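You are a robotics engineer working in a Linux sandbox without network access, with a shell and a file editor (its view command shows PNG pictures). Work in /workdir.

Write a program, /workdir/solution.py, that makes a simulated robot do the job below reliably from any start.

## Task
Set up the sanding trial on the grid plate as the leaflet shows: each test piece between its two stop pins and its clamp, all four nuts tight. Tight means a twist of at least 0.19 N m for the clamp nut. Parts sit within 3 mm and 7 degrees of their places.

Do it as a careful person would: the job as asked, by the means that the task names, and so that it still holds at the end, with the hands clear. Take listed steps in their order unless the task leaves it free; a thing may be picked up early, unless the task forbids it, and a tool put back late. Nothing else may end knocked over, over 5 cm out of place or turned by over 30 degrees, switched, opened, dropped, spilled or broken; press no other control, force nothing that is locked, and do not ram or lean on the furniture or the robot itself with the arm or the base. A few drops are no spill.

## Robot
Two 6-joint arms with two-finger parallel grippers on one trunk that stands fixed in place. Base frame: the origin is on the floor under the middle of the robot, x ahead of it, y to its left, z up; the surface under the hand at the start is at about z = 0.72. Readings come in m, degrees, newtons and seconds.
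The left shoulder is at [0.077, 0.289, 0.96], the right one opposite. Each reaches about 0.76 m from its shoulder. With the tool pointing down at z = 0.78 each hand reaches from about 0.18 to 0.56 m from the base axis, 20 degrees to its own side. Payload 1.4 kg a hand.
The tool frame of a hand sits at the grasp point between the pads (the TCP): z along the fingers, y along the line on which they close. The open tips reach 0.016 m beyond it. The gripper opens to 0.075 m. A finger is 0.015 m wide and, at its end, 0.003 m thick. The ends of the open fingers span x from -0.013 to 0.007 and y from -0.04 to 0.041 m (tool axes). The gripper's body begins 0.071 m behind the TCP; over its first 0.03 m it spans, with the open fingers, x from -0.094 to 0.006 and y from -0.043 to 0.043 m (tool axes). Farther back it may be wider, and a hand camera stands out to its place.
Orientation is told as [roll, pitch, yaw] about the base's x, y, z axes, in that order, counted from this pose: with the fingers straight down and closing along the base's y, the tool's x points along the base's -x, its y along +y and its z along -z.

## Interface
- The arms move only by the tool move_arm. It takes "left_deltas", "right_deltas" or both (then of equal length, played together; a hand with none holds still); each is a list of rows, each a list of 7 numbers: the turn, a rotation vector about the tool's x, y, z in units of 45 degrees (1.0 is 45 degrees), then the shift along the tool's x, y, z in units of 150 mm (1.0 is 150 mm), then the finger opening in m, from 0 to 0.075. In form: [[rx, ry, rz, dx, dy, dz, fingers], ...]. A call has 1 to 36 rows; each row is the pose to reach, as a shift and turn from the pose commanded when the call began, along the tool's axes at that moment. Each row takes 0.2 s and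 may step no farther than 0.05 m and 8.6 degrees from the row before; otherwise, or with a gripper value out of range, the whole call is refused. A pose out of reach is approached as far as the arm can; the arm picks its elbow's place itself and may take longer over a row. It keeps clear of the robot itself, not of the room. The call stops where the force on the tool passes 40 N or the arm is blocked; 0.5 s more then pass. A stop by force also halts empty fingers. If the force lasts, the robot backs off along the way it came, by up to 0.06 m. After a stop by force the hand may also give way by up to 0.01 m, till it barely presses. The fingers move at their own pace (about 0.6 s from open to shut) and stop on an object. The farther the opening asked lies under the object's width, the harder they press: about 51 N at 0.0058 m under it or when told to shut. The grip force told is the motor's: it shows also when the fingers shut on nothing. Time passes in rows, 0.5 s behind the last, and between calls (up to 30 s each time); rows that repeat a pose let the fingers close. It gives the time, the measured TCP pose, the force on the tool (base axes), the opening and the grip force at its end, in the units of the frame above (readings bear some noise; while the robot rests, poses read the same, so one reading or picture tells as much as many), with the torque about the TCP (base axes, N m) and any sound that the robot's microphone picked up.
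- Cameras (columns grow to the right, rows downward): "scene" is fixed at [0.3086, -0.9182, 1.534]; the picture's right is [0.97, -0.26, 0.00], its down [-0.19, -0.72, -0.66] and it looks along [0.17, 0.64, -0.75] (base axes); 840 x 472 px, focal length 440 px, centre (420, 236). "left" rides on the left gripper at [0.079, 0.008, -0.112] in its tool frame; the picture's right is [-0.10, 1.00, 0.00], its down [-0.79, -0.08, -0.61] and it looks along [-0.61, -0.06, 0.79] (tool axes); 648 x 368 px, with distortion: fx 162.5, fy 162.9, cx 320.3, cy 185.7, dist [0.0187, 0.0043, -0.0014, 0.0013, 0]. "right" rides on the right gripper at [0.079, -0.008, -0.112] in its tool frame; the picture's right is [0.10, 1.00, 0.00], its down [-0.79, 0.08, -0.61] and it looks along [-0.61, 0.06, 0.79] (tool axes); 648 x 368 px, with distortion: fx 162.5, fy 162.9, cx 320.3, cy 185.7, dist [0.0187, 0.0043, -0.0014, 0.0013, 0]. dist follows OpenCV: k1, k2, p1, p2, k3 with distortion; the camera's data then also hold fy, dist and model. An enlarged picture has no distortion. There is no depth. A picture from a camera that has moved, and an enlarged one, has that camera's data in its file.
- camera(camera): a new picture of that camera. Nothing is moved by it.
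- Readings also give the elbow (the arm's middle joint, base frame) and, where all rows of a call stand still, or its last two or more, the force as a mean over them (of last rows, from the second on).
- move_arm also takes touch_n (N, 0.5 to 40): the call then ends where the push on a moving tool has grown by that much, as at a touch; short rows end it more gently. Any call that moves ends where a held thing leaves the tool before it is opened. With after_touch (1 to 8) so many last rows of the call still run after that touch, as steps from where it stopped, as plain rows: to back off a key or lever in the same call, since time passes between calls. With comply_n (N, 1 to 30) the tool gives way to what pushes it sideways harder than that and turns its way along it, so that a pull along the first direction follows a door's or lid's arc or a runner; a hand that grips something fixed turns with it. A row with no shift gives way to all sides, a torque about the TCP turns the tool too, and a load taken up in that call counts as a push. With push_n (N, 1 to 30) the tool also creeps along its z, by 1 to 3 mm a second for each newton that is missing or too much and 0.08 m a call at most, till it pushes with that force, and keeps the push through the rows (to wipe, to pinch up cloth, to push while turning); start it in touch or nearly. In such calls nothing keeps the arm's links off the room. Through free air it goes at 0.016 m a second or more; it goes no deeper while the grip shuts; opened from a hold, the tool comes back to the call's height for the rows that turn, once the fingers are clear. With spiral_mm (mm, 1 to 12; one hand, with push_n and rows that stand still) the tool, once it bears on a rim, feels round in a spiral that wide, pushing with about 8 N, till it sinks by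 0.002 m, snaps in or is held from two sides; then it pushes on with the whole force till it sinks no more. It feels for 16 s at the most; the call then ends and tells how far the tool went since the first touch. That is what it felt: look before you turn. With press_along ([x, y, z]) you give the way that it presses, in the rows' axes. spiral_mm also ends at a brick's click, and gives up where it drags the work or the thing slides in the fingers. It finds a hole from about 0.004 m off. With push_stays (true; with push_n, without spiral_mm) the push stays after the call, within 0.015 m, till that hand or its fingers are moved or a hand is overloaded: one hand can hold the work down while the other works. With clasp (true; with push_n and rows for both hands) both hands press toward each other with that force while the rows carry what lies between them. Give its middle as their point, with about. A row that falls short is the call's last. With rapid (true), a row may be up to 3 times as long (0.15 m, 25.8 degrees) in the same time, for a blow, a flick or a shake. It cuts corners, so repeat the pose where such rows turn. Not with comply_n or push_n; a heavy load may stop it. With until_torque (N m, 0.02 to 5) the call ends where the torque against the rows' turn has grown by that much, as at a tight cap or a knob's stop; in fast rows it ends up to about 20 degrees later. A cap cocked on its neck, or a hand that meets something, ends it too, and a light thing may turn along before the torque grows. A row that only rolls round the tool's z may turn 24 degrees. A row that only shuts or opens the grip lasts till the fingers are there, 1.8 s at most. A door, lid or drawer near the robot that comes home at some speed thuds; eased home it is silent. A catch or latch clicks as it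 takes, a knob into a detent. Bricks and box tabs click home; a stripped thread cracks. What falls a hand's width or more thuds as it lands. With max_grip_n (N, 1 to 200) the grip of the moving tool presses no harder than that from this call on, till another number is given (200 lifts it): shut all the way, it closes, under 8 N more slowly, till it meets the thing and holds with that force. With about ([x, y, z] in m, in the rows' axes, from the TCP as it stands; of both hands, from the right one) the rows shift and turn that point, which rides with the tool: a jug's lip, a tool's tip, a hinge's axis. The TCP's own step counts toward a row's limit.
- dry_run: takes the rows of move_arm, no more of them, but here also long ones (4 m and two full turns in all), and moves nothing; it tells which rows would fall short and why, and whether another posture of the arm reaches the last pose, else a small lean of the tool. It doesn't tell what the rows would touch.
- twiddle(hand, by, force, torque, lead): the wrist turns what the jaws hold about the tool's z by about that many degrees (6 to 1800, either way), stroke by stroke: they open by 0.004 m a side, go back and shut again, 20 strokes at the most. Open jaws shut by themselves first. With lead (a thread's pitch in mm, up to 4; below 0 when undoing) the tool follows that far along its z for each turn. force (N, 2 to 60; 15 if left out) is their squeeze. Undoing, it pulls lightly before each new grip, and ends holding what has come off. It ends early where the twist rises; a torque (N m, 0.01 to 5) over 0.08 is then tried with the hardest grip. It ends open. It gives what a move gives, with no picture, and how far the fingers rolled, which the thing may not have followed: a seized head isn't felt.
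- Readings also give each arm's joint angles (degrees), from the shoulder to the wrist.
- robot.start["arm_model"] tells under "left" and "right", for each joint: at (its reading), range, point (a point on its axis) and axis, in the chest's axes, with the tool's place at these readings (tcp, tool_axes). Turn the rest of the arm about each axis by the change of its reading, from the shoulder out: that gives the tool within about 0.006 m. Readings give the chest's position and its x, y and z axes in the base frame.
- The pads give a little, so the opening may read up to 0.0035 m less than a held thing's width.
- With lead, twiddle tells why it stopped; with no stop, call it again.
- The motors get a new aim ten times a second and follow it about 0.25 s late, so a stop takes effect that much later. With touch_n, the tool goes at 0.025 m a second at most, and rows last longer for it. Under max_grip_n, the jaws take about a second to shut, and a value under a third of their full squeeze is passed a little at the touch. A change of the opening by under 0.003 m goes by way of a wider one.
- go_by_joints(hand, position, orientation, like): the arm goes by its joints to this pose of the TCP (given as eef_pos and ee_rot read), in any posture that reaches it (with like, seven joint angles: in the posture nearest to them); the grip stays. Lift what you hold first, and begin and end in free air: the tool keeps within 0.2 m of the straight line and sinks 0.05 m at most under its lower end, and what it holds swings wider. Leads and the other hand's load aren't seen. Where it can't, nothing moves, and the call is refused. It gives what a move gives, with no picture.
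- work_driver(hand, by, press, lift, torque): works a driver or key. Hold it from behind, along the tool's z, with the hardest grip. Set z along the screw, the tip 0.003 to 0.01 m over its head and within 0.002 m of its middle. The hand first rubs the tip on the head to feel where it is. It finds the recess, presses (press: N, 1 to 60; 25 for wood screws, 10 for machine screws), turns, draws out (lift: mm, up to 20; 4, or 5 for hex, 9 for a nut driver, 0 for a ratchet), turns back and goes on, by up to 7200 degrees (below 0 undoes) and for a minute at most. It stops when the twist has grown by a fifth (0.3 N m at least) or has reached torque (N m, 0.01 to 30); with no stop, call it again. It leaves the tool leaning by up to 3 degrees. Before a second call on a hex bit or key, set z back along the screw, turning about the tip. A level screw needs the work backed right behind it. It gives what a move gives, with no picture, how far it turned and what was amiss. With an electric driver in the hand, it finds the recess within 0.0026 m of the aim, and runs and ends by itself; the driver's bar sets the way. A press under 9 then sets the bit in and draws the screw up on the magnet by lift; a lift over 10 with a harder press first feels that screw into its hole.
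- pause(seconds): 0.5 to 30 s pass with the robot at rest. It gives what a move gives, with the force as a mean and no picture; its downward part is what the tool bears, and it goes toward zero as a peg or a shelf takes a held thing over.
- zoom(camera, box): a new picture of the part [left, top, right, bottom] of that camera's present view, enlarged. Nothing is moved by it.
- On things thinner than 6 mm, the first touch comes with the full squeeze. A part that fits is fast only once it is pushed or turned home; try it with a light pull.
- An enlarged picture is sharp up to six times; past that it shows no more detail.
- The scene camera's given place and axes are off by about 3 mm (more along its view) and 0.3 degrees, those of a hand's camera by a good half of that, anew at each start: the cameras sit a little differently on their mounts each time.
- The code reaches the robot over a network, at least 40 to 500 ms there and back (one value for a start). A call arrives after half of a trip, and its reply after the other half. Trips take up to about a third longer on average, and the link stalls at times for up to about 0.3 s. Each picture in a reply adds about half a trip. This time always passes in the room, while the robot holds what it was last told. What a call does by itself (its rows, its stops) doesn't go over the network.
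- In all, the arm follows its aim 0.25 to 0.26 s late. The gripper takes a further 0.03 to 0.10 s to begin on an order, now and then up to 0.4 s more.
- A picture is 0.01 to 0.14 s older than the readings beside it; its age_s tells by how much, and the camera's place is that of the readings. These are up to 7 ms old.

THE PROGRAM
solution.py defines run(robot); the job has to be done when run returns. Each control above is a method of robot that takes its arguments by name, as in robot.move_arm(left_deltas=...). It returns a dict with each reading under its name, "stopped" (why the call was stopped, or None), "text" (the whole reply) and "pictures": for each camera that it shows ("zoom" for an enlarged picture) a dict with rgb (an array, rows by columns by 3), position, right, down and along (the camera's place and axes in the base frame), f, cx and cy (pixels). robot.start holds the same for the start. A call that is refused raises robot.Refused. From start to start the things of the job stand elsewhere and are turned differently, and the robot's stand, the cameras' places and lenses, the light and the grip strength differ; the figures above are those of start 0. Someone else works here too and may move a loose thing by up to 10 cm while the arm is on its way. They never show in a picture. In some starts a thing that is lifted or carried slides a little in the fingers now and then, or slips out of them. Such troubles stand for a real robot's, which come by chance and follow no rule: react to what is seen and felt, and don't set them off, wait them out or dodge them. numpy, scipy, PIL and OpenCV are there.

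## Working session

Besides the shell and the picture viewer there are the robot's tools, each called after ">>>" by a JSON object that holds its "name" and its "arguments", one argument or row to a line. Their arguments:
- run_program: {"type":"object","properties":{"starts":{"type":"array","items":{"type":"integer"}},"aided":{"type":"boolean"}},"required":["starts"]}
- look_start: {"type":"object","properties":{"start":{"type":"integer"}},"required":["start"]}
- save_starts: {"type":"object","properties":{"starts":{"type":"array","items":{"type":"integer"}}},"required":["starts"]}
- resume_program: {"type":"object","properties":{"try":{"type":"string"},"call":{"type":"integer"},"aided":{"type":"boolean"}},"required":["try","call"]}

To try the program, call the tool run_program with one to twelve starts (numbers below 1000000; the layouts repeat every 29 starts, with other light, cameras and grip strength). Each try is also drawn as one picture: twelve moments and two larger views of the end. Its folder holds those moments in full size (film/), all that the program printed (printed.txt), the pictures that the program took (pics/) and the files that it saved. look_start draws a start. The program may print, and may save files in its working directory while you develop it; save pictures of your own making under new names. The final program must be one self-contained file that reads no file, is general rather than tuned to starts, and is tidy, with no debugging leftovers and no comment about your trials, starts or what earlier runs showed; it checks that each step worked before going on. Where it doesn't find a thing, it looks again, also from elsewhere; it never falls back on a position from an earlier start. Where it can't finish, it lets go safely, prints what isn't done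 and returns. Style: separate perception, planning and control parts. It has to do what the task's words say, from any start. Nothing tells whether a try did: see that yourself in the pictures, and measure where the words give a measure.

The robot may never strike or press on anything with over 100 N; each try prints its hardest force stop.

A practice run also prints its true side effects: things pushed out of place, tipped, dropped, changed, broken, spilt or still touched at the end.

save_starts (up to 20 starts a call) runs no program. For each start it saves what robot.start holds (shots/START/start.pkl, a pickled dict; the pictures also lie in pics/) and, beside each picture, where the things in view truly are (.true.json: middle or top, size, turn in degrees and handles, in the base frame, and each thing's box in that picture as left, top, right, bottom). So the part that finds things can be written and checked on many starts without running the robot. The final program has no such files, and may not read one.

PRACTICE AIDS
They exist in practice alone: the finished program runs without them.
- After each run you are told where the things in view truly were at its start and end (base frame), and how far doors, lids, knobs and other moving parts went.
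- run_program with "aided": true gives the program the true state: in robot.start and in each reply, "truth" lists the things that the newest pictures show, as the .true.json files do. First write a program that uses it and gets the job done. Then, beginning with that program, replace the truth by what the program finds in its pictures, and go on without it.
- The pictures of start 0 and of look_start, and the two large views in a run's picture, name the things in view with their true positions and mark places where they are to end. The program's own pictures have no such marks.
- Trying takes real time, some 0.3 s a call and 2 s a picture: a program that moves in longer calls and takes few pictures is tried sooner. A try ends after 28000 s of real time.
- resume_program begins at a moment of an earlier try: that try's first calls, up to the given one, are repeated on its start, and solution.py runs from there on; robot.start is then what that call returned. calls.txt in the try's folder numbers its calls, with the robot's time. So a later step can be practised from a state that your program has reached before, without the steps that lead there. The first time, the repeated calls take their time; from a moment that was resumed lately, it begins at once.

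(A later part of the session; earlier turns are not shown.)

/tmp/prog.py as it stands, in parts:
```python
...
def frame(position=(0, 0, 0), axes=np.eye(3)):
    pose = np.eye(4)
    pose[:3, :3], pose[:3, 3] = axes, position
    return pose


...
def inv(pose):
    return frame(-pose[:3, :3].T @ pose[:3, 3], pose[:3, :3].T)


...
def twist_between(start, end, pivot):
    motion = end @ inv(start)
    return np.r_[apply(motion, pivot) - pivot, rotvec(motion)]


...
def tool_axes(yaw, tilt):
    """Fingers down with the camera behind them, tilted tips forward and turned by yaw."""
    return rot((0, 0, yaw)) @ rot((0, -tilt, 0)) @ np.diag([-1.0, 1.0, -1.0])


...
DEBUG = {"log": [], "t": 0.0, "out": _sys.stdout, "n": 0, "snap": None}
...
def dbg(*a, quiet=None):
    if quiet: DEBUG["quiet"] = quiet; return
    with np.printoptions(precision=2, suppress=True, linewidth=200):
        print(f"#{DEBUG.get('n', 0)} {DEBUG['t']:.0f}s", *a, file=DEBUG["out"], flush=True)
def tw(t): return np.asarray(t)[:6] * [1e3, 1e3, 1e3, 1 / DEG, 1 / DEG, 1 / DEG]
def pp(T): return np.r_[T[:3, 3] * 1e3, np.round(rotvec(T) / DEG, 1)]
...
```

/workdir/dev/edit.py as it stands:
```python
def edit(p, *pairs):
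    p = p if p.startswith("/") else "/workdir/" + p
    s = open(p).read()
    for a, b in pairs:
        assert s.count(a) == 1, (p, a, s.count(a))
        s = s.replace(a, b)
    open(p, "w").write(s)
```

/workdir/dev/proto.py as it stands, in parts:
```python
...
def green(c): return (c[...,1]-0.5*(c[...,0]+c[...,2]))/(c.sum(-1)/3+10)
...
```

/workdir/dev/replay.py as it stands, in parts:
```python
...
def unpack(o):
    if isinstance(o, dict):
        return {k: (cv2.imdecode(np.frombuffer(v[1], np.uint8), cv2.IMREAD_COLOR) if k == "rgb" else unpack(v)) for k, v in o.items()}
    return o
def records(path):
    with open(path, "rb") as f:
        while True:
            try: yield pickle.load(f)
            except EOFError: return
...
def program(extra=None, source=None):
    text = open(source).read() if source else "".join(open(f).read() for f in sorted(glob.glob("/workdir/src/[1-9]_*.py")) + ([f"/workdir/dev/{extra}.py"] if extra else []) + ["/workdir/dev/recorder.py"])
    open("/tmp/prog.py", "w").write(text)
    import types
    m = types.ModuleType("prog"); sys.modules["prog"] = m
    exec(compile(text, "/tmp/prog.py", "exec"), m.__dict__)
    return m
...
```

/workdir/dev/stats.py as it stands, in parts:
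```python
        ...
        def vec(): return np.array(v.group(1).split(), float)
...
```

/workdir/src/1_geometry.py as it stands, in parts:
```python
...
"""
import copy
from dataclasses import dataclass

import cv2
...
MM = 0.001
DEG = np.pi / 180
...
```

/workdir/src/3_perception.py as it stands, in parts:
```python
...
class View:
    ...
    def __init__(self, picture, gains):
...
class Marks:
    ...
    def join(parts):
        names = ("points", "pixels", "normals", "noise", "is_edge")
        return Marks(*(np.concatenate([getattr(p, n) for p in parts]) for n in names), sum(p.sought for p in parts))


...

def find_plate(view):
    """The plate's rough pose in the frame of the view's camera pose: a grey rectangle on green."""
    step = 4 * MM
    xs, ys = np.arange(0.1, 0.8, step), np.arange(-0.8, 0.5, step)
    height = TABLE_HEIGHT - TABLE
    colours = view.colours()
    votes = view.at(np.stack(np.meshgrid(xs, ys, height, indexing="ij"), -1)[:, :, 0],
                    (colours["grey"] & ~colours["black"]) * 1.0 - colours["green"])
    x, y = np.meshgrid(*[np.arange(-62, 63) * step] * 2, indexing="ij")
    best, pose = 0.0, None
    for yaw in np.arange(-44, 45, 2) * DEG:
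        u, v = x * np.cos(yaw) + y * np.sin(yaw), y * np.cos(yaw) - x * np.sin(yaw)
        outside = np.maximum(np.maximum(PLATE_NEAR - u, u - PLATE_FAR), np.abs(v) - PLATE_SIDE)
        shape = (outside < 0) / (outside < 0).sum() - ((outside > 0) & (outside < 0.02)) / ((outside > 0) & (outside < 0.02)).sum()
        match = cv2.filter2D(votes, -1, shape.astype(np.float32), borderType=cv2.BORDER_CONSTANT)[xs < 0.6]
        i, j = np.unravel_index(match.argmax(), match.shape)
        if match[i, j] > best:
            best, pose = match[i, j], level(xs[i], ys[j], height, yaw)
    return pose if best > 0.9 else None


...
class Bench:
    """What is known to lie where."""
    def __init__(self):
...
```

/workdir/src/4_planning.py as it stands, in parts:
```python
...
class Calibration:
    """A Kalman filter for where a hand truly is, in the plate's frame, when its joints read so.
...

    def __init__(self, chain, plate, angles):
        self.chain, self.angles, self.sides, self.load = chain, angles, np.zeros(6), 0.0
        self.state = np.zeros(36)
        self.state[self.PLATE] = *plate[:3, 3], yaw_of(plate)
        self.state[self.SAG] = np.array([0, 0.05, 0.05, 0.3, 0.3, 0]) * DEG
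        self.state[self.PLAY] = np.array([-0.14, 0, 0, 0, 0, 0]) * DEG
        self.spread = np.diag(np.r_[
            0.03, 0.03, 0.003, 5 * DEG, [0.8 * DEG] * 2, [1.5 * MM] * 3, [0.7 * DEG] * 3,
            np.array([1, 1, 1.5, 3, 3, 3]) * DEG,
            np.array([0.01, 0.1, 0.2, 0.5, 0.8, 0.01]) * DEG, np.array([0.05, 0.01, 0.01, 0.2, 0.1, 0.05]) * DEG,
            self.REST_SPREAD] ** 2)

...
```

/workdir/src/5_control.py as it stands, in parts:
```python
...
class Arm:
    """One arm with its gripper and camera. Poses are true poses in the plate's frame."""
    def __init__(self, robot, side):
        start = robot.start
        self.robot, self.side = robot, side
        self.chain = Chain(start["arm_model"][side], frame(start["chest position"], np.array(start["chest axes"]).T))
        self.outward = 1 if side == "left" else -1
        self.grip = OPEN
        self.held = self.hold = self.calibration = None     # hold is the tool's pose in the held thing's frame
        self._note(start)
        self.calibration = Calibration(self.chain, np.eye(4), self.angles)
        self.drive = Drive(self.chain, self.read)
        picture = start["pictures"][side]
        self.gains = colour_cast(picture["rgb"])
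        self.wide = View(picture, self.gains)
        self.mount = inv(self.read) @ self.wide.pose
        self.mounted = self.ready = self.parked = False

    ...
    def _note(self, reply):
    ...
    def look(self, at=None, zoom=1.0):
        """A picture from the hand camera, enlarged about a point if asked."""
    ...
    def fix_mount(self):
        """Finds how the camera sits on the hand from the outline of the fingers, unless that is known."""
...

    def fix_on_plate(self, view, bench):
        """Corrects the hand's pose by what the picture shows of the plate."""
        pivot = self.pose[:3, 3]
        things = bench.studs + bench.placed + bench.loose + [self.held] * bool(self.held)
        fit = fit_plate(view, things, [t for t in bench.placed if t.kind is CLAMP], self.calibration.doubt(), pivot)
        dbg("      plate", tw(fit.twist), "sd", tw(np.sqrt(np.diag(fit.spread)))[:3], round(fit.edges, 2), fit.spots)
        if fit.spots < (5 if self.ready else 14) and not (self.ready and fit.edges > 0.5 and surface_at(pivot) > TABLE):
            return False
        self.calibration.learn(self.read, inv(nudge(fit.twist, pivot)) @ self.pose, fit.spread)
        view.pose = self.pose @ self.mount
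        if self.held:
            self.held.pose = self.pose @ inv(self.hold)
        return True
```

View /workdir/pics/show.png

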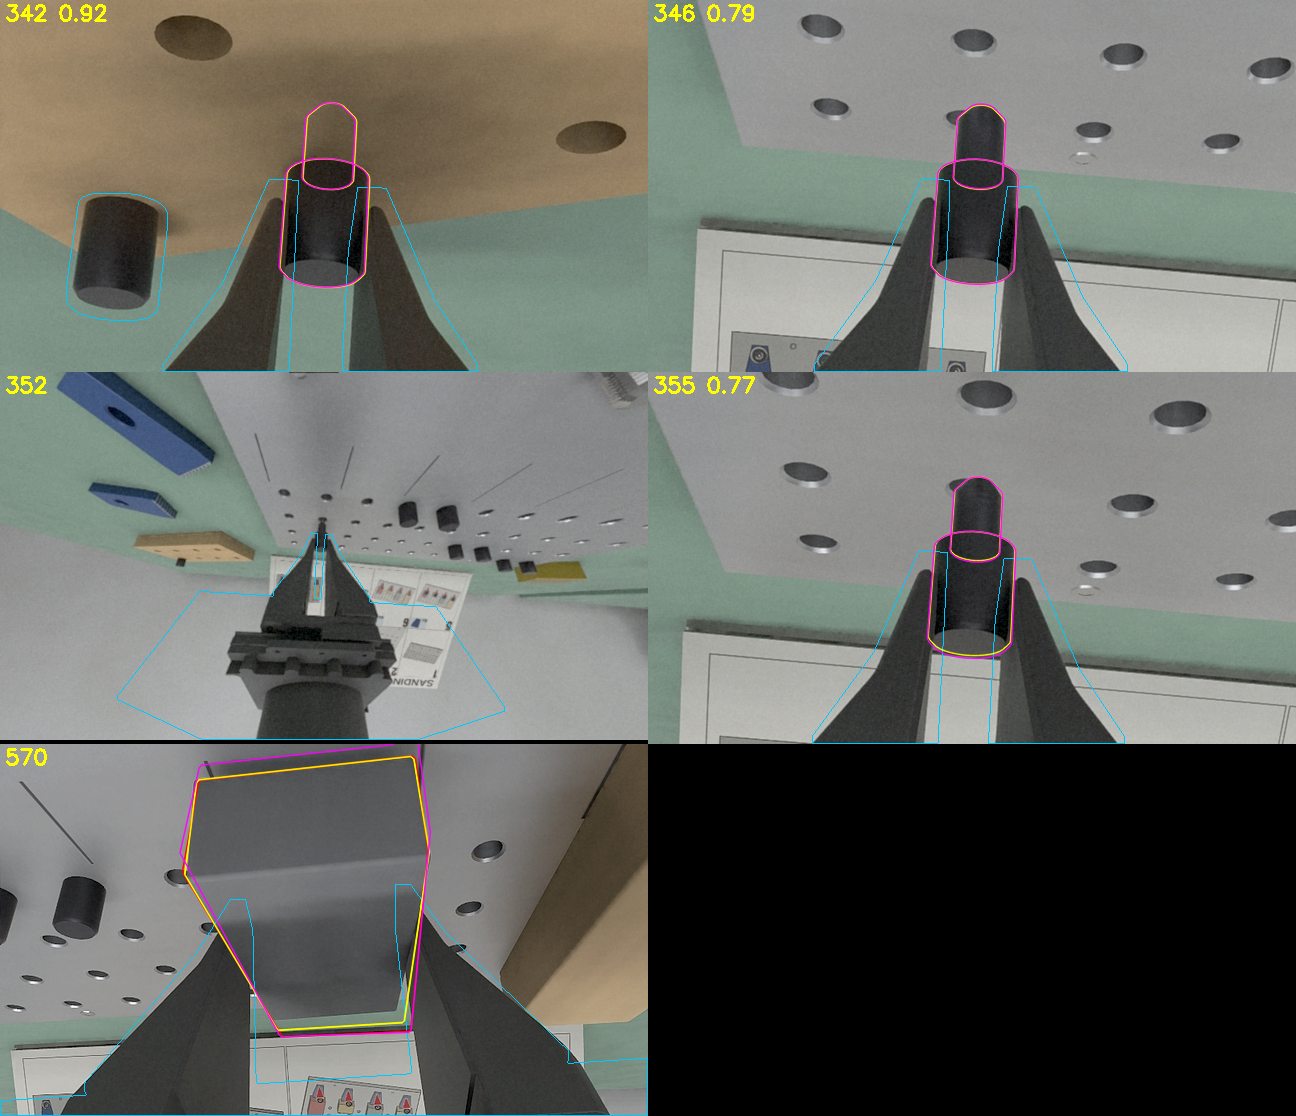

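```bash
cd /workdir && python3 dev/stats.py 032 034; cat > /tmp/pinst.py <<'E'
import glob,re,numpy as np
np.set_printoptions(precision=2, suppress=True, linewidth=200)
rows=[]
for d in sorted(glob.glob('/workdir/runs/03[0124]*')+glob.glob('/workdir/runs/02[89]*')):
    cur=None
    for l in open(d+'/dbg.txt'):
        w=l.split()
        if len(w)<3: continue
        v=re.search(r'\[([^\]]*)\]',l); vec=lambda: np.array(v.group(1).split(),float)
        if w[2]=='STEP': cur=dict(d=d[-11:],n=w[0],kind=w[-2],holds=[],sinks=[],spots=[],meas=None,line=None) ; rows.append(cur)
        elif cur is None: continue
        elif w[2]=='leg':
            m=re.search(r'tilts \[(-?\d+), (-?\d+)\] yaws (-?\d+) (-?\d+)',l)
            if m: cur.update(tilt=int(m.group(2)),yaw=int(m.group(4)),holds=[],sinks=[],spots=[])
        elif w[2]=='hold': cur['holds'].append(vec())
        elif w[2]=='spot': cur['spots'].append(vec())
        elif w[2]=='line': cur['line']=vec()
        elif w[2]=='sink': cur['sinks'].append((int(w[3]),vec(),cur['line']))
        elif w[2]=='measured' and cur['meas'] is None: cur['meas']=vec()
P=[r for r in rows if r['kind']=='pin' and r['sinks'] and 'tilt' in r]
for t in sorted({r['tilt'] for r in P}):
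    R=[r for r in P if r['tilt']==t]
    def al(r,v): a=np.radians(r['yaw']); return v[0]*np.cos(a)+v[1]*np.sin(a)
    tries=[sum(s[0]==4 for s in r['sinks']) for r in R]
    e=np.array([al(r,[s for s in r['sinks'] if s[0]==4][-1][1]) for r in R if r['sinks'][-1][0]!=4])
    print(t,len(R),'tries',np.bincount(tries),'along at first sink',e.mean().round(2),e.std().round(2), np.sort(e).round(1))
E
python3 /tmp/pinst.py
```

```text
pin 82 tries [ 0 66 10  3  0  2  0  0  1] line-ups 5.0
   hold 0 82 mean [-0.26 -0.06  0.09  0.2  -0.01 -0.03  0.92] sd [0.69 0.09 0.43 0.34 0.24 0.15 0.12]
   hold 1 82 mean [ 0.33 -0.03 -0.54 -0.12 -0.22  0.05  0.83] sd [0.26 0.06 0.48 0.41 0.8  0.23 0.08]
   hold 2 17 mean [ 0.21 -0.06 -0.44  0.04 -0.34 -0.03  0.85] sd [0.36 0.1  0.73 0.45 0.77 0.23 0.05]
   hold 3 6 mean [-0.11  0.    0.26 -0.03  0.04  0.12  0.86] sd [0.31 0.05 0.68 0.15 0.27 0.14 0.02]
   meas [ 0.42 -0.06 -0.41  0.03 -0.01  0.  ] [0.23 0.3  0.75 0.02 0.02 0.  ] min z -2.36 max z 0.37
   last sink [ 0.06 -0.18  0.17 -0.03 -0.11 -0.01] [1.03 0.54 1.64 0.18 0.29 0.14]
    hard 032_start12 #83 3
    hard /032_start6 #274 3
    hard 034_start10 #40 5
    hard 034_start10 #99 5
    hard 034_start10 #205 3
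    hard 034_start10 #328 8
piece 56 tries [17 28  8  2  0  1] line-ups 3.1
   hold 0 41 mean [-0.05 -0.   -0.09  0.07 -0.14 -0.    0.94] sd [0.56 0.14 0.52 0.23 0.35 0.14 0.09]
   hold 1 40 mean [-0.01  0.    0.08  0.03  0.   -0.03  0.94] sd [0.14 0.11 0.22 0.25 0.42 0.1  0.07]
   hold 2 40 mean [-0.08 -0.01 -0.05 -0.01 -0.07  0.    0.95] sd [0.27 0.2  0.4  0.38 0.61 0.17 0.05]
   hold 3 13 mean [-0.03  0.08 -0.13 -0.11 -0.11 -0.05  0.89] sd [0.08 0.28 0.54 0.53 0.54 0.17 0.14]
   meas [ 0.15 -0.08 -0.17  0.    0.01 -0.06] [0.73 1.04 0.18 0.02 0.05 0.3 ] min z -0.53 max z 0.18
clamp 38 tries [ 2 36] line-ups 4.3
   hold 0 38 mean [ 0.3   0.28 -0.37 -0.91  0.26 -0.94  0.8 ] sd [0.74 0.26 1.01 0.92 1.55 0.69 0.07]
   hold 1 36 mean [ 0.09  0.05 -0.41 -0.32 -0.05 -0.18  0.8 ] sd [0.37 0.17 0.85 0.79 1.57 0.6  0.11]
   hold 2 4 mean [-0.41  0.29  0.4  -0.73  0.08 -0.88  0.83] sd [0.54 0.16 1.04 0.59 1.29 0.35 0.07]
   hold 3 4 mean [ 0.14  0.06 -0.36 -0.18  0.74 -0.16  0.84] sd [0.23 0.05 0.52 0.35 1.05 0.33 0.05]
   meas [ 0.32 -0.08 -0.71  0.07 -0.11 -1.13] [0.36 0.26 0.83 0.08 0.07 0.49] min z -2.73 max z 0.85
   last sink [ 0.82  0.17  0.05  0.02 -0.13 -0.01] [0.53 0.35 0.83 0.17 0.24 0.16]
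nut 45 tries [12 33] line-ups 2.6
   hold 0 34 mean [-0.1   0.05  0.19 -0.24 -0.11 -0.03  0.8 ] sd [0.54 0.11 0.74 0.49 0.28 0.31 0.07]
   hold 1 33 mean [-0.19  0.03  0.25 -0.12 -0.06  0.04  0.81] sd [0.18 0.06 0.3  0.35 0.21 0.2  0.06]
   meas [ 0.06 -0.09 -0.4   0.01  0.01 -0.04] [0.38 0.38 0.78 0.02 0.02 0.12] min z -2.41 max z 0.61
   last sink [-0.25  0.46  5.53  0.08  0.03 -0.02] [0.42 0.28 0.67 0.19 0.17 0.21]
0 25 tries [ 0 18  5  1  1] along at first sink 0.49 0.5 [-0.8 -0.4 -0.1 -0.   0.1  0.2  0.2  0.3  0.3  0.4  0.4  0.5  0.5  0.6  0.6  0.8  0.8  0.8  0.9  0.9  1.   1.   1.   1.1  1.3]
10 26 tries [ 0 21  3  2] along at first sink 0.04 0.5 [-0.9 -0.9 -0.7 -0.5 -0.4 -0.4 -0.4 -0.4 -0.1 -0.   0.   0.   0.1  0.1  0.2  0.2  0.2  0.3  0.3  0.4  0.5  0.5  0.5  0.7  0.9  1. ]
20 45 tries [ 0 41  4] along at first sink -0.46 0.36 [-1.2 -1.2 -1.1 -1.  -0.9 -0.9 -0.9 -0.9 -0.8 -0.8 -0.7 -0.7 -0.7 -0.7 -0.6 -0.6 -0.6 -0.6 -0.6 -0.6 -0.5 -0.4 -0.4 -0.4 -0.4 -0.4 -0.3 -0.3 -0.3 -0.3 -0.3 -0.3 -0.2 -0.2 -0.2 -0.2 -0.1 -0.1 -0.
  0.1  0.1  0.1  0.3  0.4]
30 38 tries [ 0 25  9  3  0  1] along at first sink -0.98 0.51 [-2.2 -1.9 -1.7 -1.7 -1.6 -1.5 -1.4 -1.4 -1.3 -1.2 -1.2 -1.2 -1.2 -1.2 -1.2 -1.1 -1.1 -1.  -1.  -1.  -0.9 -0.9 -0.9 -0.8 -0.8 -0.8 -0.7 -0.7 -0.6 -0.6 -0.5 -0.4 -0.4 -0.4 -0.4 -0.4 -0.3  0.4]
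35 9 tries [0 5 2 0 0 1 0 0 1] along at first sink -1.17 0.33 [-1.9 -1.4 -1.2 -1.2 -1.1 -1.  -0.8 -0.7]
40 9 tries [0 8 1] along at first sink -1.27 0.5 [-2.3 -1.6 -1.5 -1.3 -1.1 -1.1 -1.  -0.4]
45 2 tries [0 2] along at first sink -0.84 0.35 [-1.2 -0.5]
```

```bash
cd /workdir && cat > /tmp/still.py <<'E'
import sys; sys.path.insert(0,'dev')
from replay import *
m=program()
np.set_printoptions(precision=2,suppress=True,linewidth=200)
for d in sorted(glob.glob('runs/034*')):
    it=records(d+'/calls.pkl'); s=next(it)
    def rd(r,side):
        turn=m.Rotation.from_euler("xyz", r[side+"_ee_rot"], degrees=True).as_matrix()
        return m.frame(r[side+"_eef_pos"], turn@m.tool_axes(0,0))
    def cam(p):
        l,_,r=np.linalg.svd(np.stack([p[k] for k in("right","down","along")],1)); return m.frame(p['position'],l@r)
    mount={sd:m.inv(rd(s,sd))@cam(s['pictures'][sd]) for sd in('left','right')}
    last=s; out=[]
    for i,(n,k,r) in enumerate(it,1):
        if isinstance(r,str): continue
        if 'left_eef_pos' in r: last=r
        if n in('camera','zoom'):
            sd=k['camera']; p=list(r['pictures'].values())[0]
            a=rd(last,sd); b=cam(p)@m.inv(mount[sd]); t=m.tw(m.twist_between(a,b,a[:3,3]))
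            out.append((i,np.linalg.norm(t[:3]),np.linalg.norm(t[3:]),last[sd+'_joint angles'][3]))
    o=np.array(out); print(d,len(o),'pos pct',np.percentile(o[:,1],[50,90,99]),'ang',np.percentile(o[:,2],[50,90,99])); print(o[o[:,1]>0.7].tolist().__len__(), o[o[:,1]>0.7][:12].round(1).tolist())
print(p['right'],p['position'])
E
python3 /tmp/still.py
```

```text
runs/034_start1 389 pos pct [0.69 2.24 2.6 ] ang [0.09 0.15 0.26]
192 [[12.0, 0.7, 0.1, 105.9], [22.0, 1.6, 0.1, 96.1], [26.0, 1.9, 0.1, 98.4], [36.0, 0.7, 0.1, 49.6], [40.0, 0.9, 0.1, 107.9], [50.0, 0.8, 0.1, 64.1], [55.0, 0.9, 0.1, 71.4], [56.0, 1.0, 0.1, 71.4], [58.0, 0.8, 0.0, 73.3], [60.0, 0.9, 0.0, 73.5], [66.0, 0.8, 0.1, 72.2], [67.0, 0.8, 0.1, 72.2]]
runs/034_start10 516 pos pct [0.94 2.53 2.98] ang [0.1  0.19 0.25]
354 [[12.0, 0.7, 0.1, 105.7], [14.0, 1.6, 0.1, 69.9], [22.0, 2.3, 0.2, 83.1], [24.0, 0.9, 0.1, 111.5], [26.0, 1.1, 0.2, 85.1], [32.0, 0.9, 0.2, 91.7], [44.0, 0.9, 0.1, 41.2], [45.0, 0.9, 0.1, 41.2], [47.0, 1.1, 0.1, 42.6], [50.0, 0.9, 0.3, 43.1], [52.0, 1.1, 0.1, 43.2], [55.0, 1.7, 0.2, 64.8]]
runs/034_start11 374 pos pct [0.67 2.65 3.04] ang [0.07 0.12 0.23]
180 [[6.0, 0.8, 0.1, 59.8], [22.0, 2.0, 0.1, 112.9], [26.0, 1.6, 0.1, 114.3], [38.0, 0.8, 0.1, 54.7], [39.0, 1.1, 0.2, 54.7], [45.0, 1.1, 0.1, 55.9], [48.0, 0.9, 0.1, 48.2], [49.0, 0.9, 0.1, 48.2], [51.0, 1.0, 0.1, 47.8], [53.0, 1.2, 0.1, 47.8], [59.0, 1.0, 0.1, 47.3], [60.0, 1.0, 0.1, 47.3]]
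runs/034_start2 391 pos pct [1.   2.54 2.75] ang [0.08 0.14 0.26]
274 [[8.0, 0.8, 0.2, 70.2], [22.0, 2.0, 0.1, 83.7], [24.0, 0.9, 0.1, 112.4], [26.0, 2.0, 0.1, 85.3], [34.0, 0.8, 0.1, 65.9], [36.0, 1.1, 0.1, 50.2], [44.0, 0.9, 0.1, 41.6], [45.0, 1.0, 0.1, 41.6], [47.0, 0.9, 0.1, 41.6], [49.0, 1.1, 0.0, 42.8], [51.0, 0.9, 0.0, 42.8], [54.0, 1.8, 0.2, 74.8]]
runs/034_start4 402 pos pct [1.13 2.84 3.53] ang [0.1  0.23 0.45]
279 [[3.0, 0.7, 0.1, 88.0], [4.0, 0.7, 0.1, 88.0], [10.0, 1.1, 0.2, 87.2], [14.0, 0.8, 0.1, 58.6], [26.0, 1.0, 0.1, 97.1], [28.0, 1.5, 0.2, 98.6], [30.0, 0.9, 0.1, 125.8], [32.0, 2.4, 0.2, 100.2], [34.0, 1.0, 0.1, 78.9], [38.0, 0.7, 0.1, 92.1], [40.0, 0.8, 0.0, 66.0], [42.0, 0.9, 0.1, 46.8]]
runs/034_start8 188 pos pct [0.55 1.18 2.5 ] ang [0.07 0.12 0.21]
67 [[10.0, 1.0, 0.1, 95.8], [12.0, 0.9, 0.1, 64.8], [14.0, 1.0, 0.1, 32.3], [16.0, 0.7, 0.1, 80.0], [28.0, 2.7, 0.1, 115.4], [30.0, 1.2, 0.1, 137.7], [32.0, 2.0, 0.1, 116.7], [36.0, 1.2, 0.1, 105.8], [38.0, 0.8, 0.1, 92.8], [40.0, 0.8, 0.1, 66.6], [42.0, 1.2, 0.0, 47.3], [44.0, 0.8, 0.1, 77.0]]
[ 0.07  1.   -0.05] [ 0.29 -0.1   0.88]
```

```bash
cd /workdir && cat > /tmp/still.py <<'E'
import sys; sys.path.insert(0,'dev')
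from replay import *
np.set_printoptions(precision=2,suppress=True,linewidth=200)
out=[]
for d in sorted(glob.glob('runs/034*')+glob.glob('runs/032*')):
    it=records(d+'/calls.pkl'); s=next(it); last=s; prev=None
    for i,(n,k,r) in enumerate(it,1):
        if isinstance(r,str): continue
        if 'left_eef_pos' in r: last=r; prev=None
        if n in('camera','zoom'):
            sd=k['camera']; p=np.array(list(r['pictures'].values())[0]['position'])
            if prev is not None: out.append((last[sd+'_joint angles'][3],np.linalg.norm(p-prev)*1e3))
            prev=p
o=np.array(out)
for a,b in((0,25),(25,35),(35,45),(45,60),(60,90),(90,180)):
    x=o[(o[:,0]>=a)&(o[:,0]<b),1]; print(a,b,len(x),np.percentile(x,[50,90,100]) if len(x) else '')
E
python3 /tmp/still.py; cat dev/plantest.py
```

```text
0 25 2 [1.85 2.07 2.12]
25 35 15 [0.1  0.4  5.58]
35 45 67 [0.   0.35 1.21]
45 60 104 [0.   0.27 1.78]
60 90 197 [0.   0.14 1.03]
90 180 672 [0.   0.14 1.81]
"""Offline: does every thing of the known layouts have a plan?"""
import sys; sys.path.insert(0,'/workdir/dev')
from replay import *
import json
m = program(); np.set_printoptions(precision=2, suppress=True, linewidth=200)
from prog import *
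class R:
    def __init__(s, start): s.start = start
def world(s):
    start = pickle.load(open(f'/workdir/shots/{s}/start.pkl', 'rb'))
    job = Job(R(start))
    plate = None; job.arms = [job.right, job.left]
    for c in ('scene', 'left', 'right'):
        pic = start['pictures'][c]
        plate = find_plate(View(pic, colour_cast(pic['rgb'])))
        if plate is not None: break
    if plate is None: return None
    for arm in job.arms: arm.calibration = Calibration(arm.chain, plate, arm.angles)
    T = {}
    for c in ('scene', 'left', 'right'):
        for t in json.load(open(f'/workdir/shots/{s}/pics/000_{c}.true.json'))['things']: T[(t['name'], tuple(t['centre']))] = t
    for t in T.values():
        kind = {'beech': BEECH, 'primed': PRIMED, 'brass': BRASS, 'lacquered': LACQUERED, 'stop': PIN, 'side': CLAMP}[t['name'].split()[0]]
        x, y, z = t['centre']
        if kind is PIN: pose = level(x, y, 0.741)
        else: pose = level(x, y, 0.72, (t['yaw'] + 90) * DEG) @ kind.resting()
        job.bench.loose.append(Thing(kind, inv(plate) @ pose, seated=kind is PIN))
    b = apply(plate, job.bench.spots)
    job.bench.bare[:] = (b[..., 0] > 0.2) & (b[..., 0] < 0.65) & (np.abs(b[..., 1] + 0.2) < 0.55) & ~((job.bench.spots[..., 0] > 0.24) & (np.abs(job.bench.spots[..., 1]) < 0.2))
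    return job, plate
if __name__ == "__main__":
  for s in range(15):
    w = world(s)
    if w is None: print(s, "no plate"); continue
    job, plate = w
    print(s, "plate", m.pp(plate))
    for step in job.steps:
        if step.kind in PIECES or (step.kind is CLAMP):
            thing = job.bench.of_kind(step.kind)[0]
            legs = plan_legs(job.arms, job.bench, thing, step.place, 0.014, [])
            leg = next(legs, None)
            q = m.DEBUG.get("quiet")
            if leg is None: print("   ", step.kind.name, step.letter, "NO PLAN")
            elif q[4] > 4 or not leg.final or "v" in sys.argv: print("   ", step.kind.name, step.letter, *q[1:])
            job.bench.loose.remove(thing); job.bench.placed.append(Thing(step.kind, step.place))
        elif step.kind is PIN:
            thing = job.find(PIN, step.place)[0]
            leg = next(plan_legs(job.arms, job.bench, thing, step.place, 0.014, []), None); q = m.DEBUG.get("quiet")
            if leg is None: print("   ", step.kind.name, step.letter, "NO PLAN")
            elif q[4] > 4 or not leg.final or "v" in sys.argv: print("   ", step.kind.name, step.letter, *q[1:])
            job.bench.loose.remove(thing); job.bench.placed.append(Thing(step.kind, step.place, seated=True))
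        else:
            print("    nut", step.letter, [(arm.side, round(np.arcsin(hold[0, 2]) / DEG), len(turning_range(arm, step.place, hold)) * 5) for arm, hold in ways_to_turn(job.arms, step.place)[:1]], end="\n" if step.letter == "D" else "")
```

```bash
cd /workdir && cat dev/edit.py && python3 - <<'E'
import sys; sys.path.insert(0,'dev')
from edit import edit
edit('src/3_perception.py',
('''def find_plate(view):
    """The plate's rough pose in the frame of the view's camera pose: a grey rectangle on green."""
    step = 4 * MM
''','''def find_plate(view):
    """How well the picture shows the plate, a grey rectangle on green, and its rough pose in the view's frame."""
    step = 6 * MM
'''),
('''np.arange(-62, 63) * step]''','''np.arange(-42, 43) * step]'''),
('''    best, pose = 0.0, None
    for yaw in np.arange(-44, 45, 2) * DEG:''','''    best, pose = 0.0, None
    for yaw in np.arange(-45, 46, 3) * DEG:'''),
('''    return pose if best > 0.9 else None
''','''    return best, pose
'''))
edit('src/4_planning.py',
('''    def __init__(self, chain, plate, angles):
        self.chain, self.angles, self.sides, self.load = chain, angles, np.zeros(6), 0.0
        self.state = np.zeros(36)
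''','''    def __init__(self, chain, angles, plate=np.eye(4), wrist=(0, 0)):
        self.chain, self.angles, self.sides, self.load = chain, angles, np.zeros(6), 0.0
        self.state = np.zeros(36)
        self.state[self.ZERO[3:5]] = wrist
'''))
edit('src/5_control.py',
('''Calibration(self.chain, np.eye(4), self.angles)''','''Calibration(self.chain, self.angles)'''),
('''    def fix_on_plate(self, view, bench):''','''    def guess_plate(self, view):
        """Starts the calibration anew, with the error of the wrist that makes the plate look most like itself."""
        guesses = []
        for wrist in itertools.product(np.arange(-7.5, 8, 2.5) * DEG, repeat=2):
            self.calibration = Calibration(self.chain, self.angles, wrist=wrist)
            view.pose = self.pose @ self.mount
            match, plate = find_plate(view)
            guesses.append((match - np.sum(np.square(wrist)) * 2, plate, wrist))
        match, plate, wrist = max(guesses, key=lambda guess: guess[0])
        dbg("   plate at", round(match, 2), plate is not None and pp(plate), np.array(wrist) / DEG)
        found, self.ready = match > 0.9, False
        self.calibration = Calibration(self.chain, self.angles, *(plate, wrist) * found)
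        view.pose = self.pose @ self.mount
        return found

    def fix_on_plate(self, view, bench):'''))
edit('src/1_geometry.py',('import copy\n','import copy\nimport itertools\n'))
E
sed -i 's/found, self.ready = match > 0.9, False/found, self.ready = bool(match > 0.9), False/' src/5_control.py
cat > dev/platetest.py <<'E'
"""Offline: the first fix on the plate, from each early wide picture of recorded tries."""
import sys,time; sys.path.insert(0,'/workdir/dev')
from replay import *
m=program(); np.set_printoptions(precision=1,suppress=True,linewidth=200)
class R:
    def __getattr__(s,n): return lambda **k: s.__dict__['reply']
seen=set()
for d in sorted(sum((glob.glob(f'/workdir/runs/{p}*') for p in sys.argv[2:]),[])):
    it=records(d+'/calls.pkl'); r=R(); r.start=unpack(next(it)); arms={s:m.Arm(r,s) for s in('left','right')}; last=r.start; count={'left':0,'right':0}
    for i,(n,k,rep) in enumerate(it,1):
        if i>50: break
        if isinstance(rep,str): continue
        if 'left_eef_pos' in rep: last=rep
        if n not in('camera','zoom'): continue
        arm=arms[k['camera']]; r.reply=unpack(rep); arm.calibration=m.Calibration(arm.chain,arm.angles); arm._note(last)
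        m.DEBUG['out']=open('/dev/null','w')
        if n=='zoom': arm.fix_mount(); continue
        count[arm.side]+=1
        if count[arm.side]>int(sys.argv[1]): continue
        import io; m.DEBUG['out']=o=io.StringIO(); t=time.time()
        v=arm.look(); ok=arm.guess_plate(v) and arm.fix_on_plate(v,m.Bench())
        print(d[-11:],i,arm.side,ok,' | '.join(' '.join(l.split()[3:]) for l in o.getvalue().splitlines()),'->',m.pp(arm.calibration.plate)[[0,1,5]].round(),arm.calibration.state[15:18]/m.DEG,round(time.time()-t,1))
E
python3 dev/platetest.py 8 034_start4; python3 dev/platetest.py 1 034 032 033 031 030
```

```text
def edit(p, *pairs):
    p = p if p.startswith("/") else "/workdir/" + p
    s = open(p).read()
    for a, b in pairs:
        assert s.count(a) == 1, (p, a, s.count(a))
        s = s.replace(a, b)
    open(p, "w").write(s)
/034_start4 4 left True at 1.76 [ 394. -302. 736. 0. 0. -6.] [-5. -2.5] | [ 5.96 -9.46 -1.58 0.21 1.84 0.96] sd [0.98 0.53 1.17] 0.96 43 -> [ 406. -314.   -6.] [-6.3 -1.9 -0.8] 2.5
/034_start4 6 left True at 1.66 [ 406. -308. 736. 0. 0. -6.] [-5. -2.5] | [ 2.37 -4.21 -0.85 0.3 1.02 0.64] sd [0.64 0.38 0.69] 0.97 39 -> [ 412. -314.   -6.] [-5.8 -2.2 -0.5] 2.5
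/034_start4 8 left True at 1.59 [ 364. -302. 736. 0. 0. 0.] [-2.5 -2.5] | [59.24 -4. -5.47 -0.34 4.19 -4.9 ] sd [1.05 0.63 1.13] 0.95 44 -> [ 390. -310.   -5.] [-5.7 -1.4 -0.6] 2.4
/034_start4 10 left True at 1.58 [ 400. -308. 736. 0. 0. -6.] [-5. -2.5] | [ 4.83 -6.22 -1.28 0.32 1. 0.64] sd [0.77 0.46 0.87] 1.0 41 -> [ 408. -316.   -6.] [-5.7 -2.2 -0.5] 2.5
/034_start4 12 left True at 1.24 [ 418. -302. 736. 0. 0. -6.] [-7.5 -2.5] | [-16.82 -0.1 -0.2 -0.07 -1.03 1.03] sd [0.7 0.43 0.8 ] 0.91 44 -> [ 407. -301.   -5.] [-6.5 -2.6  0.4] 2.5
/034_start4 14 left True at 1.13 [ 406. -302. 736. 0. 0. -6.] [-5. -2.5] | [ 4.54 -9.43 -1.68 0.3 1.68 0.71] sd [0.39 0.38 0.54] 1.0 25 -> [ 415. -315.   -6.] [-6.1 -1.7 -0.6] 2.5
/034_start4 16 left True at 1.74 [ 388. -302. 736. 0. 0. -3.] [-5. -2.5] | [25.72 -6.42 -2.61 0.11 2.34 -1.81] sd [0.93 0.5 1.12] 1.0 43 -> [ 408. -315.   -5.] [-6.5 -1.3 -0.4] 2.7
/034_start4 18 left False at 1.25 [ 346. -350. 736. 0. 0. 0.] [ 0. -7.5] | [35.13 4.05 0.32 -1.62 5.06 -1.8 ] sd [2.36 1.37 2.64] 0.89 6 -> [ 346. -350.    0.] [ 0.  -7.5  0. ] 2.7
/034_start4 24 right True at 1.77 [ 394. -290. 736. 0. 0. 0.] [2.5 0. ] | [ 9.98 -8.29 1.79 1.27 1.95 1.5 ] sd [0.84 0.83 0.67] 0.86 41 -> [ 412. -299.    1.] [0.8 1.6 0.4] 2.7
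/034_start4 26 right True at 1.34 [ 436. -326. 736. 0. 0. 0.] [-2.5 2.5] | [-14.94 11.35 -0.6 -2.65 -2.71 0.99] sd [0.33 0.2 0.26] 0.93 44 -> [ 409. -307.    0.] [0.5 1.2 0.8] 2.8
/034_start4 28 right True at 0.98 [ 376. -290. 736. 0. 0. 6.] [ 5. -2.5] | [ 7.05 -2.73 -2.32 3.41 2.85 -4.68] sd [0.33 0.22 0.28] 0.78 24 -> [ 403. -298.    3.] [ 2.1 -0.1 -1.3] 2.7
/034_start4 30 right False at 1.21 [ 544. -302. 736. 0. 0. 0.] [-7.5 -7.5] | [-0.84 8.59 -0.51 -0.67 0.06 -2.26] sd [4.71 3.02 2.22] 0.62 2 -> [ 544. -302.    0.] [-7.5 -7.5  0. ] 2.8
/034_start4 32 right False at 0.86 [ 412. -320. 736. 0. 0. 0.] [0. 2.5] -> [0. 0. 0.] [0. 0. 0.] 2.5
/034_start4 34 right True at 1.34 [ 394. -308. 736. 0. 0. 0.] [2.5 2.5] | [ 5.84 0.41 0.72 -0.15 2.23 1.43] sd [0.23 0.14 0.29] 0.54 34 -> [ 405. -308.    1.] [ 1.1  1.6 -0.1] 2.8
/034_start4 36 right True at 1.83 [ 394. -290. 736. 0. 0. 0.] [2.5 0. ] | [10.48 -7.81 1.72 1.21 1.95 1.62] sd [0.83 0.72 0.61] 0.86 43 -> [ 413. -298.    1.] [0.8 1.5 0.3] 2.8
/034_start4 38 right True at 1.8 [ 382. -314. 736. 0. 0. 0.] [2.5 2.5] | [18.3 9.26 2.04 -1.1 2.32 1.09] sd [0.91 0.55 0.97] 0.69 41 -> [ 403. -303.    1.] [ 1.2  0.5 -0.1] 2.7
032_start12 4 left True at 1.68 [346. -86. 736. 0. 0. 0.] [2.5 0. ] | [11.64 -9.41 0.02 1.32 2.95 -0.53] sd [0.91 0.48 0.67] 0.88 42 -> [ 367. -103.   -0.] [-0.4  1.  -0.1] 2.8
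032_start12 24 right True at 1.75 [ 340. -110. 736. 0. 0. -6.] [2.5 0. ] | [26.79 5.73 -1.78 -0.54 4.87 1.61] sd [0.68 0.49 0.46] 0.89 48 -> [ 381. -104.   -4.] [-1.7  1.1 -0.1] 2.7
032_start13 4 left True at 1.76 [ 304. -140. 736. 0. 0. 3.] [2.5 0. ] | [12.23 -7.99 2.34 1.02 1.91 -0.87] sd [0.82 0.36 0.61] 0.91 46 -> [ 321. -153.    2.] [ 0.2  0.6 -0.1] 2.7
032_start13 24 right True at 1.45 [ 322. -146. 736. 0. 0. 0.] [-2.5 0. ] | [ 4.9 -2.31 -1.36 0.41 1.39 2.87] sd [0.84 0.61 0.44] 0.98 44 -> [ 329. -149.    2.] [-3.4  0.8  0.6] 2.7
/032_start6 4 left True at 1.5 [ 412. -236. 736. 0. 0. -3.] [0. 2.5] | [ -6.71 -16.78 3.13 1.6 -0.73 1.97] sd [0.99 0.49 1.13] 1.0 34 -> [ 413. -254.   -1.] [-1.1  1.1  0.2] 2.7
/032_start6 16 right True at 1.69 [ 400. -230. 736. 0. 0. 0.] [ 2.5 -2.5] | [ 3.79 -11.83 2.62 1.82 1.22 0.74] sd [0.75 0.78 0.51] 0.93 39 -> [ 408. -244.    1.] [ 1.4 -0.7 -0.1] 2.7
/032_start7 4 left True at 1.71 [370. -92. 736. 0. 0. 0.] [-2.5 0. ] | [ 5.19 -7.77 -2.02 0.93 1.17 -0.69] sd [0.74 0.46 0.61] 0.98 46 -> [ 378. -103.   -0.] [-3.6  0.2  0.1] 2.8
/032_start7 24 right True at 1.8 [ 352. -116. 736. 0. 0. 0.] [0. 0.] | [14.81 13.98 -2.15 -1.75 2.73 -1.48] sd [0.75 0.53 0.55] 0.75 47 -> [378. -98.  -1.] [-2.6 -0.9 -0.4] 2.8
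/033_start0 4 left True at 1.53 [ 412. -182. 736. 0. 0. 3.] [0. 0.] | [ 14.95 -11.35 0.35 0.93 1.78 -1.06] sd [1.02 0.5 1.17] 0.97 31 -> [ 430. -198.    2.] [-1.9  0.6 -0. ] 2.8
/033_start0 18 right True at 1.73 [ 400. -194. 736. 0. 0. 6.] [ 0. -2.5] | [12.83 7.49 -1.91 -1.53 1.78 -0.68] sd [0.74 0.79 0.49] 0.94 41 -> [ 418. -182.    5.] [-1.6 -3.5  0. ] 2.8
/033_start4 4 left True at 1.75 [ 394. -302. 736. 0. 0. -6.] [-5. -2.5] | [ 5.41 -9.63 -1.32 0.13 1.77 1. ] sd [0.99 0.53 1.15] 0.99 42 -> [ 405. -314.   -6.] [-6.3 -1.8 -0.8] 2.8
/033_start9 4 left True at 1.67 [ 418. -194. 736. 0. 0. 0.] [-2.5 0. ] | [ 7.56 -4.06 -0.61 0.2 2.05 0.1 ] sd [0.99 0.49 1.15] 0.99 36 -> [ 431. -201.   -0.] [-4.   1.  -0.5] 2.7
/033_start9 18 right True at 1.77 [ 406. -218. 736. 0. 0. 3.] [0. 2.5] | [10.3 14.85 -1.99 -2.2 1.95 -1.09] sd [0.73 0.74 0.49] 0.9 42 -> [ 423. -199.    2.] [-1.9  1.1  0.3] 2.7
/034_start1 4 left True at 1.49 [ 424. -236. 736. 0. 0. 0.] [0. 2.5] | [ -5. -12.26 1.68 1.55 -1.12 0.96] sd [1.36 0.53 1.61] 0.77 27 -> [ 423. -250.    1.] [-0.5  0.9  0.4] 2.8
/034_start1 18 right True at 1.77 [ 400. -272. 736. 0. 0. -3.] [0. 2.5] | [14.13 9.11 -3.61 -1.97 2.84 0.7 ] sd [0.73 0.76 0.49] 0.91 44 -> [ 425. -259.   -3.] [-2.4  1.8  0.8] 2.8
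034_start10 4 left True at 1.48 [ 448. -128. 736. 0. 0. 0.] [0. 0.] | [ 17.73 -18.35 -2.18 1.3 2.38 -0.49] sd [0.9 0.76 1.09] 0.98 32 -> [ 473. -152.   -0.] [-2.2  0.7  0. ] 2.7
034_start10 18 right True at 1.63 [ 430. -140. 736. 0. 0. 6.] [ 2.5 -2.5] | [15.97 6.7 0.95 -0.62 2.68 0.46] sd [0.84 0.85 0.73] 0.85 36 -> [ 454. -128.    6.] [-0.2 -2.6  0.1] 2.7
034_start11 4 left True at 1.77 [ 358. -242. 736. 0. 0. -3.] [-2.5 0. ] | [ 3.19 -9.22 -0.58 0.37 1.37 0.62] sd [0.82 0.4 0.9 ] 1.0 45 -> [ 366. -254.   -3.] [-3.7  0.5 -0.4] 2.8
034_start11 18 right True at 1.81 [ 358. -260. 736. 0. 0. 3.] [0. 0.] | [10.81 10.2 -0.3 -1.46 1.8 -2.09] sd [0.67 0.58 0.36] 0.99 48 -> [ 374. -246.    1.] [-1.9 -0.9 -0.2] 2.8
/034_start2 4 left True at 1.57 [ 454. -206. 736. 0. 0. -3.] [-2.5 0. ] | [ 7.6 -1.26 -0.31 -0.23 1.33 0.2 ] sd [1.27 0.75 1.77] 0.8 28 -> [ 465. -209.   -3.] [-3.3  0.8 -0.5] 2.8
/034_start2 18 right True at 1.6 [ 454. -188. 736. 0. 0. 3.] [0. 0.] | [ 8.03 -2.61 -0.09 0.25 0.97 -0.61] sd [0.91 1.29 0.83] 0.86 32 -> [ 465. -191.    3.] [-0.8  0.4 -0.3] 2.8
/034_start4 4 left True at 1.76 [ 394. -302. 736. 0. 0. -6.] [-5. -2.5] | [ 5.96 -9.46 -1.58 0.21 1.84 0.96] sd [0.98 0.53 1.17] 0.96 43 -> [ 406. -314.   -6.] [-6.3 -1.9 -0.8] 2.7
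/034_start4 24 right True at 1.77 [ 394. -290. 736. 0. 0. 0.] [2.5 0. ] | [ 9.98 -8.29 1.79 1.27 1.95 1.5 ] sd [0.84 0.83 0.67] 0.86 41 -> [ 412. -299.    1.] [0.8 1.6 0.4] 2.7
/034_start8 4 left True at 1.64 [ 364. -134. 736. 0. 0. 0.] [2.5 2.5] | [ -4.31 -12.01 3.3 1.2 0.11 1.98] sd [0.92 0.43 0.79] 0.99 38 -> [ 367. -149.    2.] [ 1.1  1.8 -0.2] 2.8
/034_start8 24 right True at 1.82 [ 328. -176. 736. 0. 0. 0.] [5. 2.5] | [19.43 16.63 0.02 -2.61 4.33 0.03] sd [0.81 0.58 0.4 ] 0.91 47 -> [ 364. -152.   -0.] [0.5 1.4 0.3] 2.8
```

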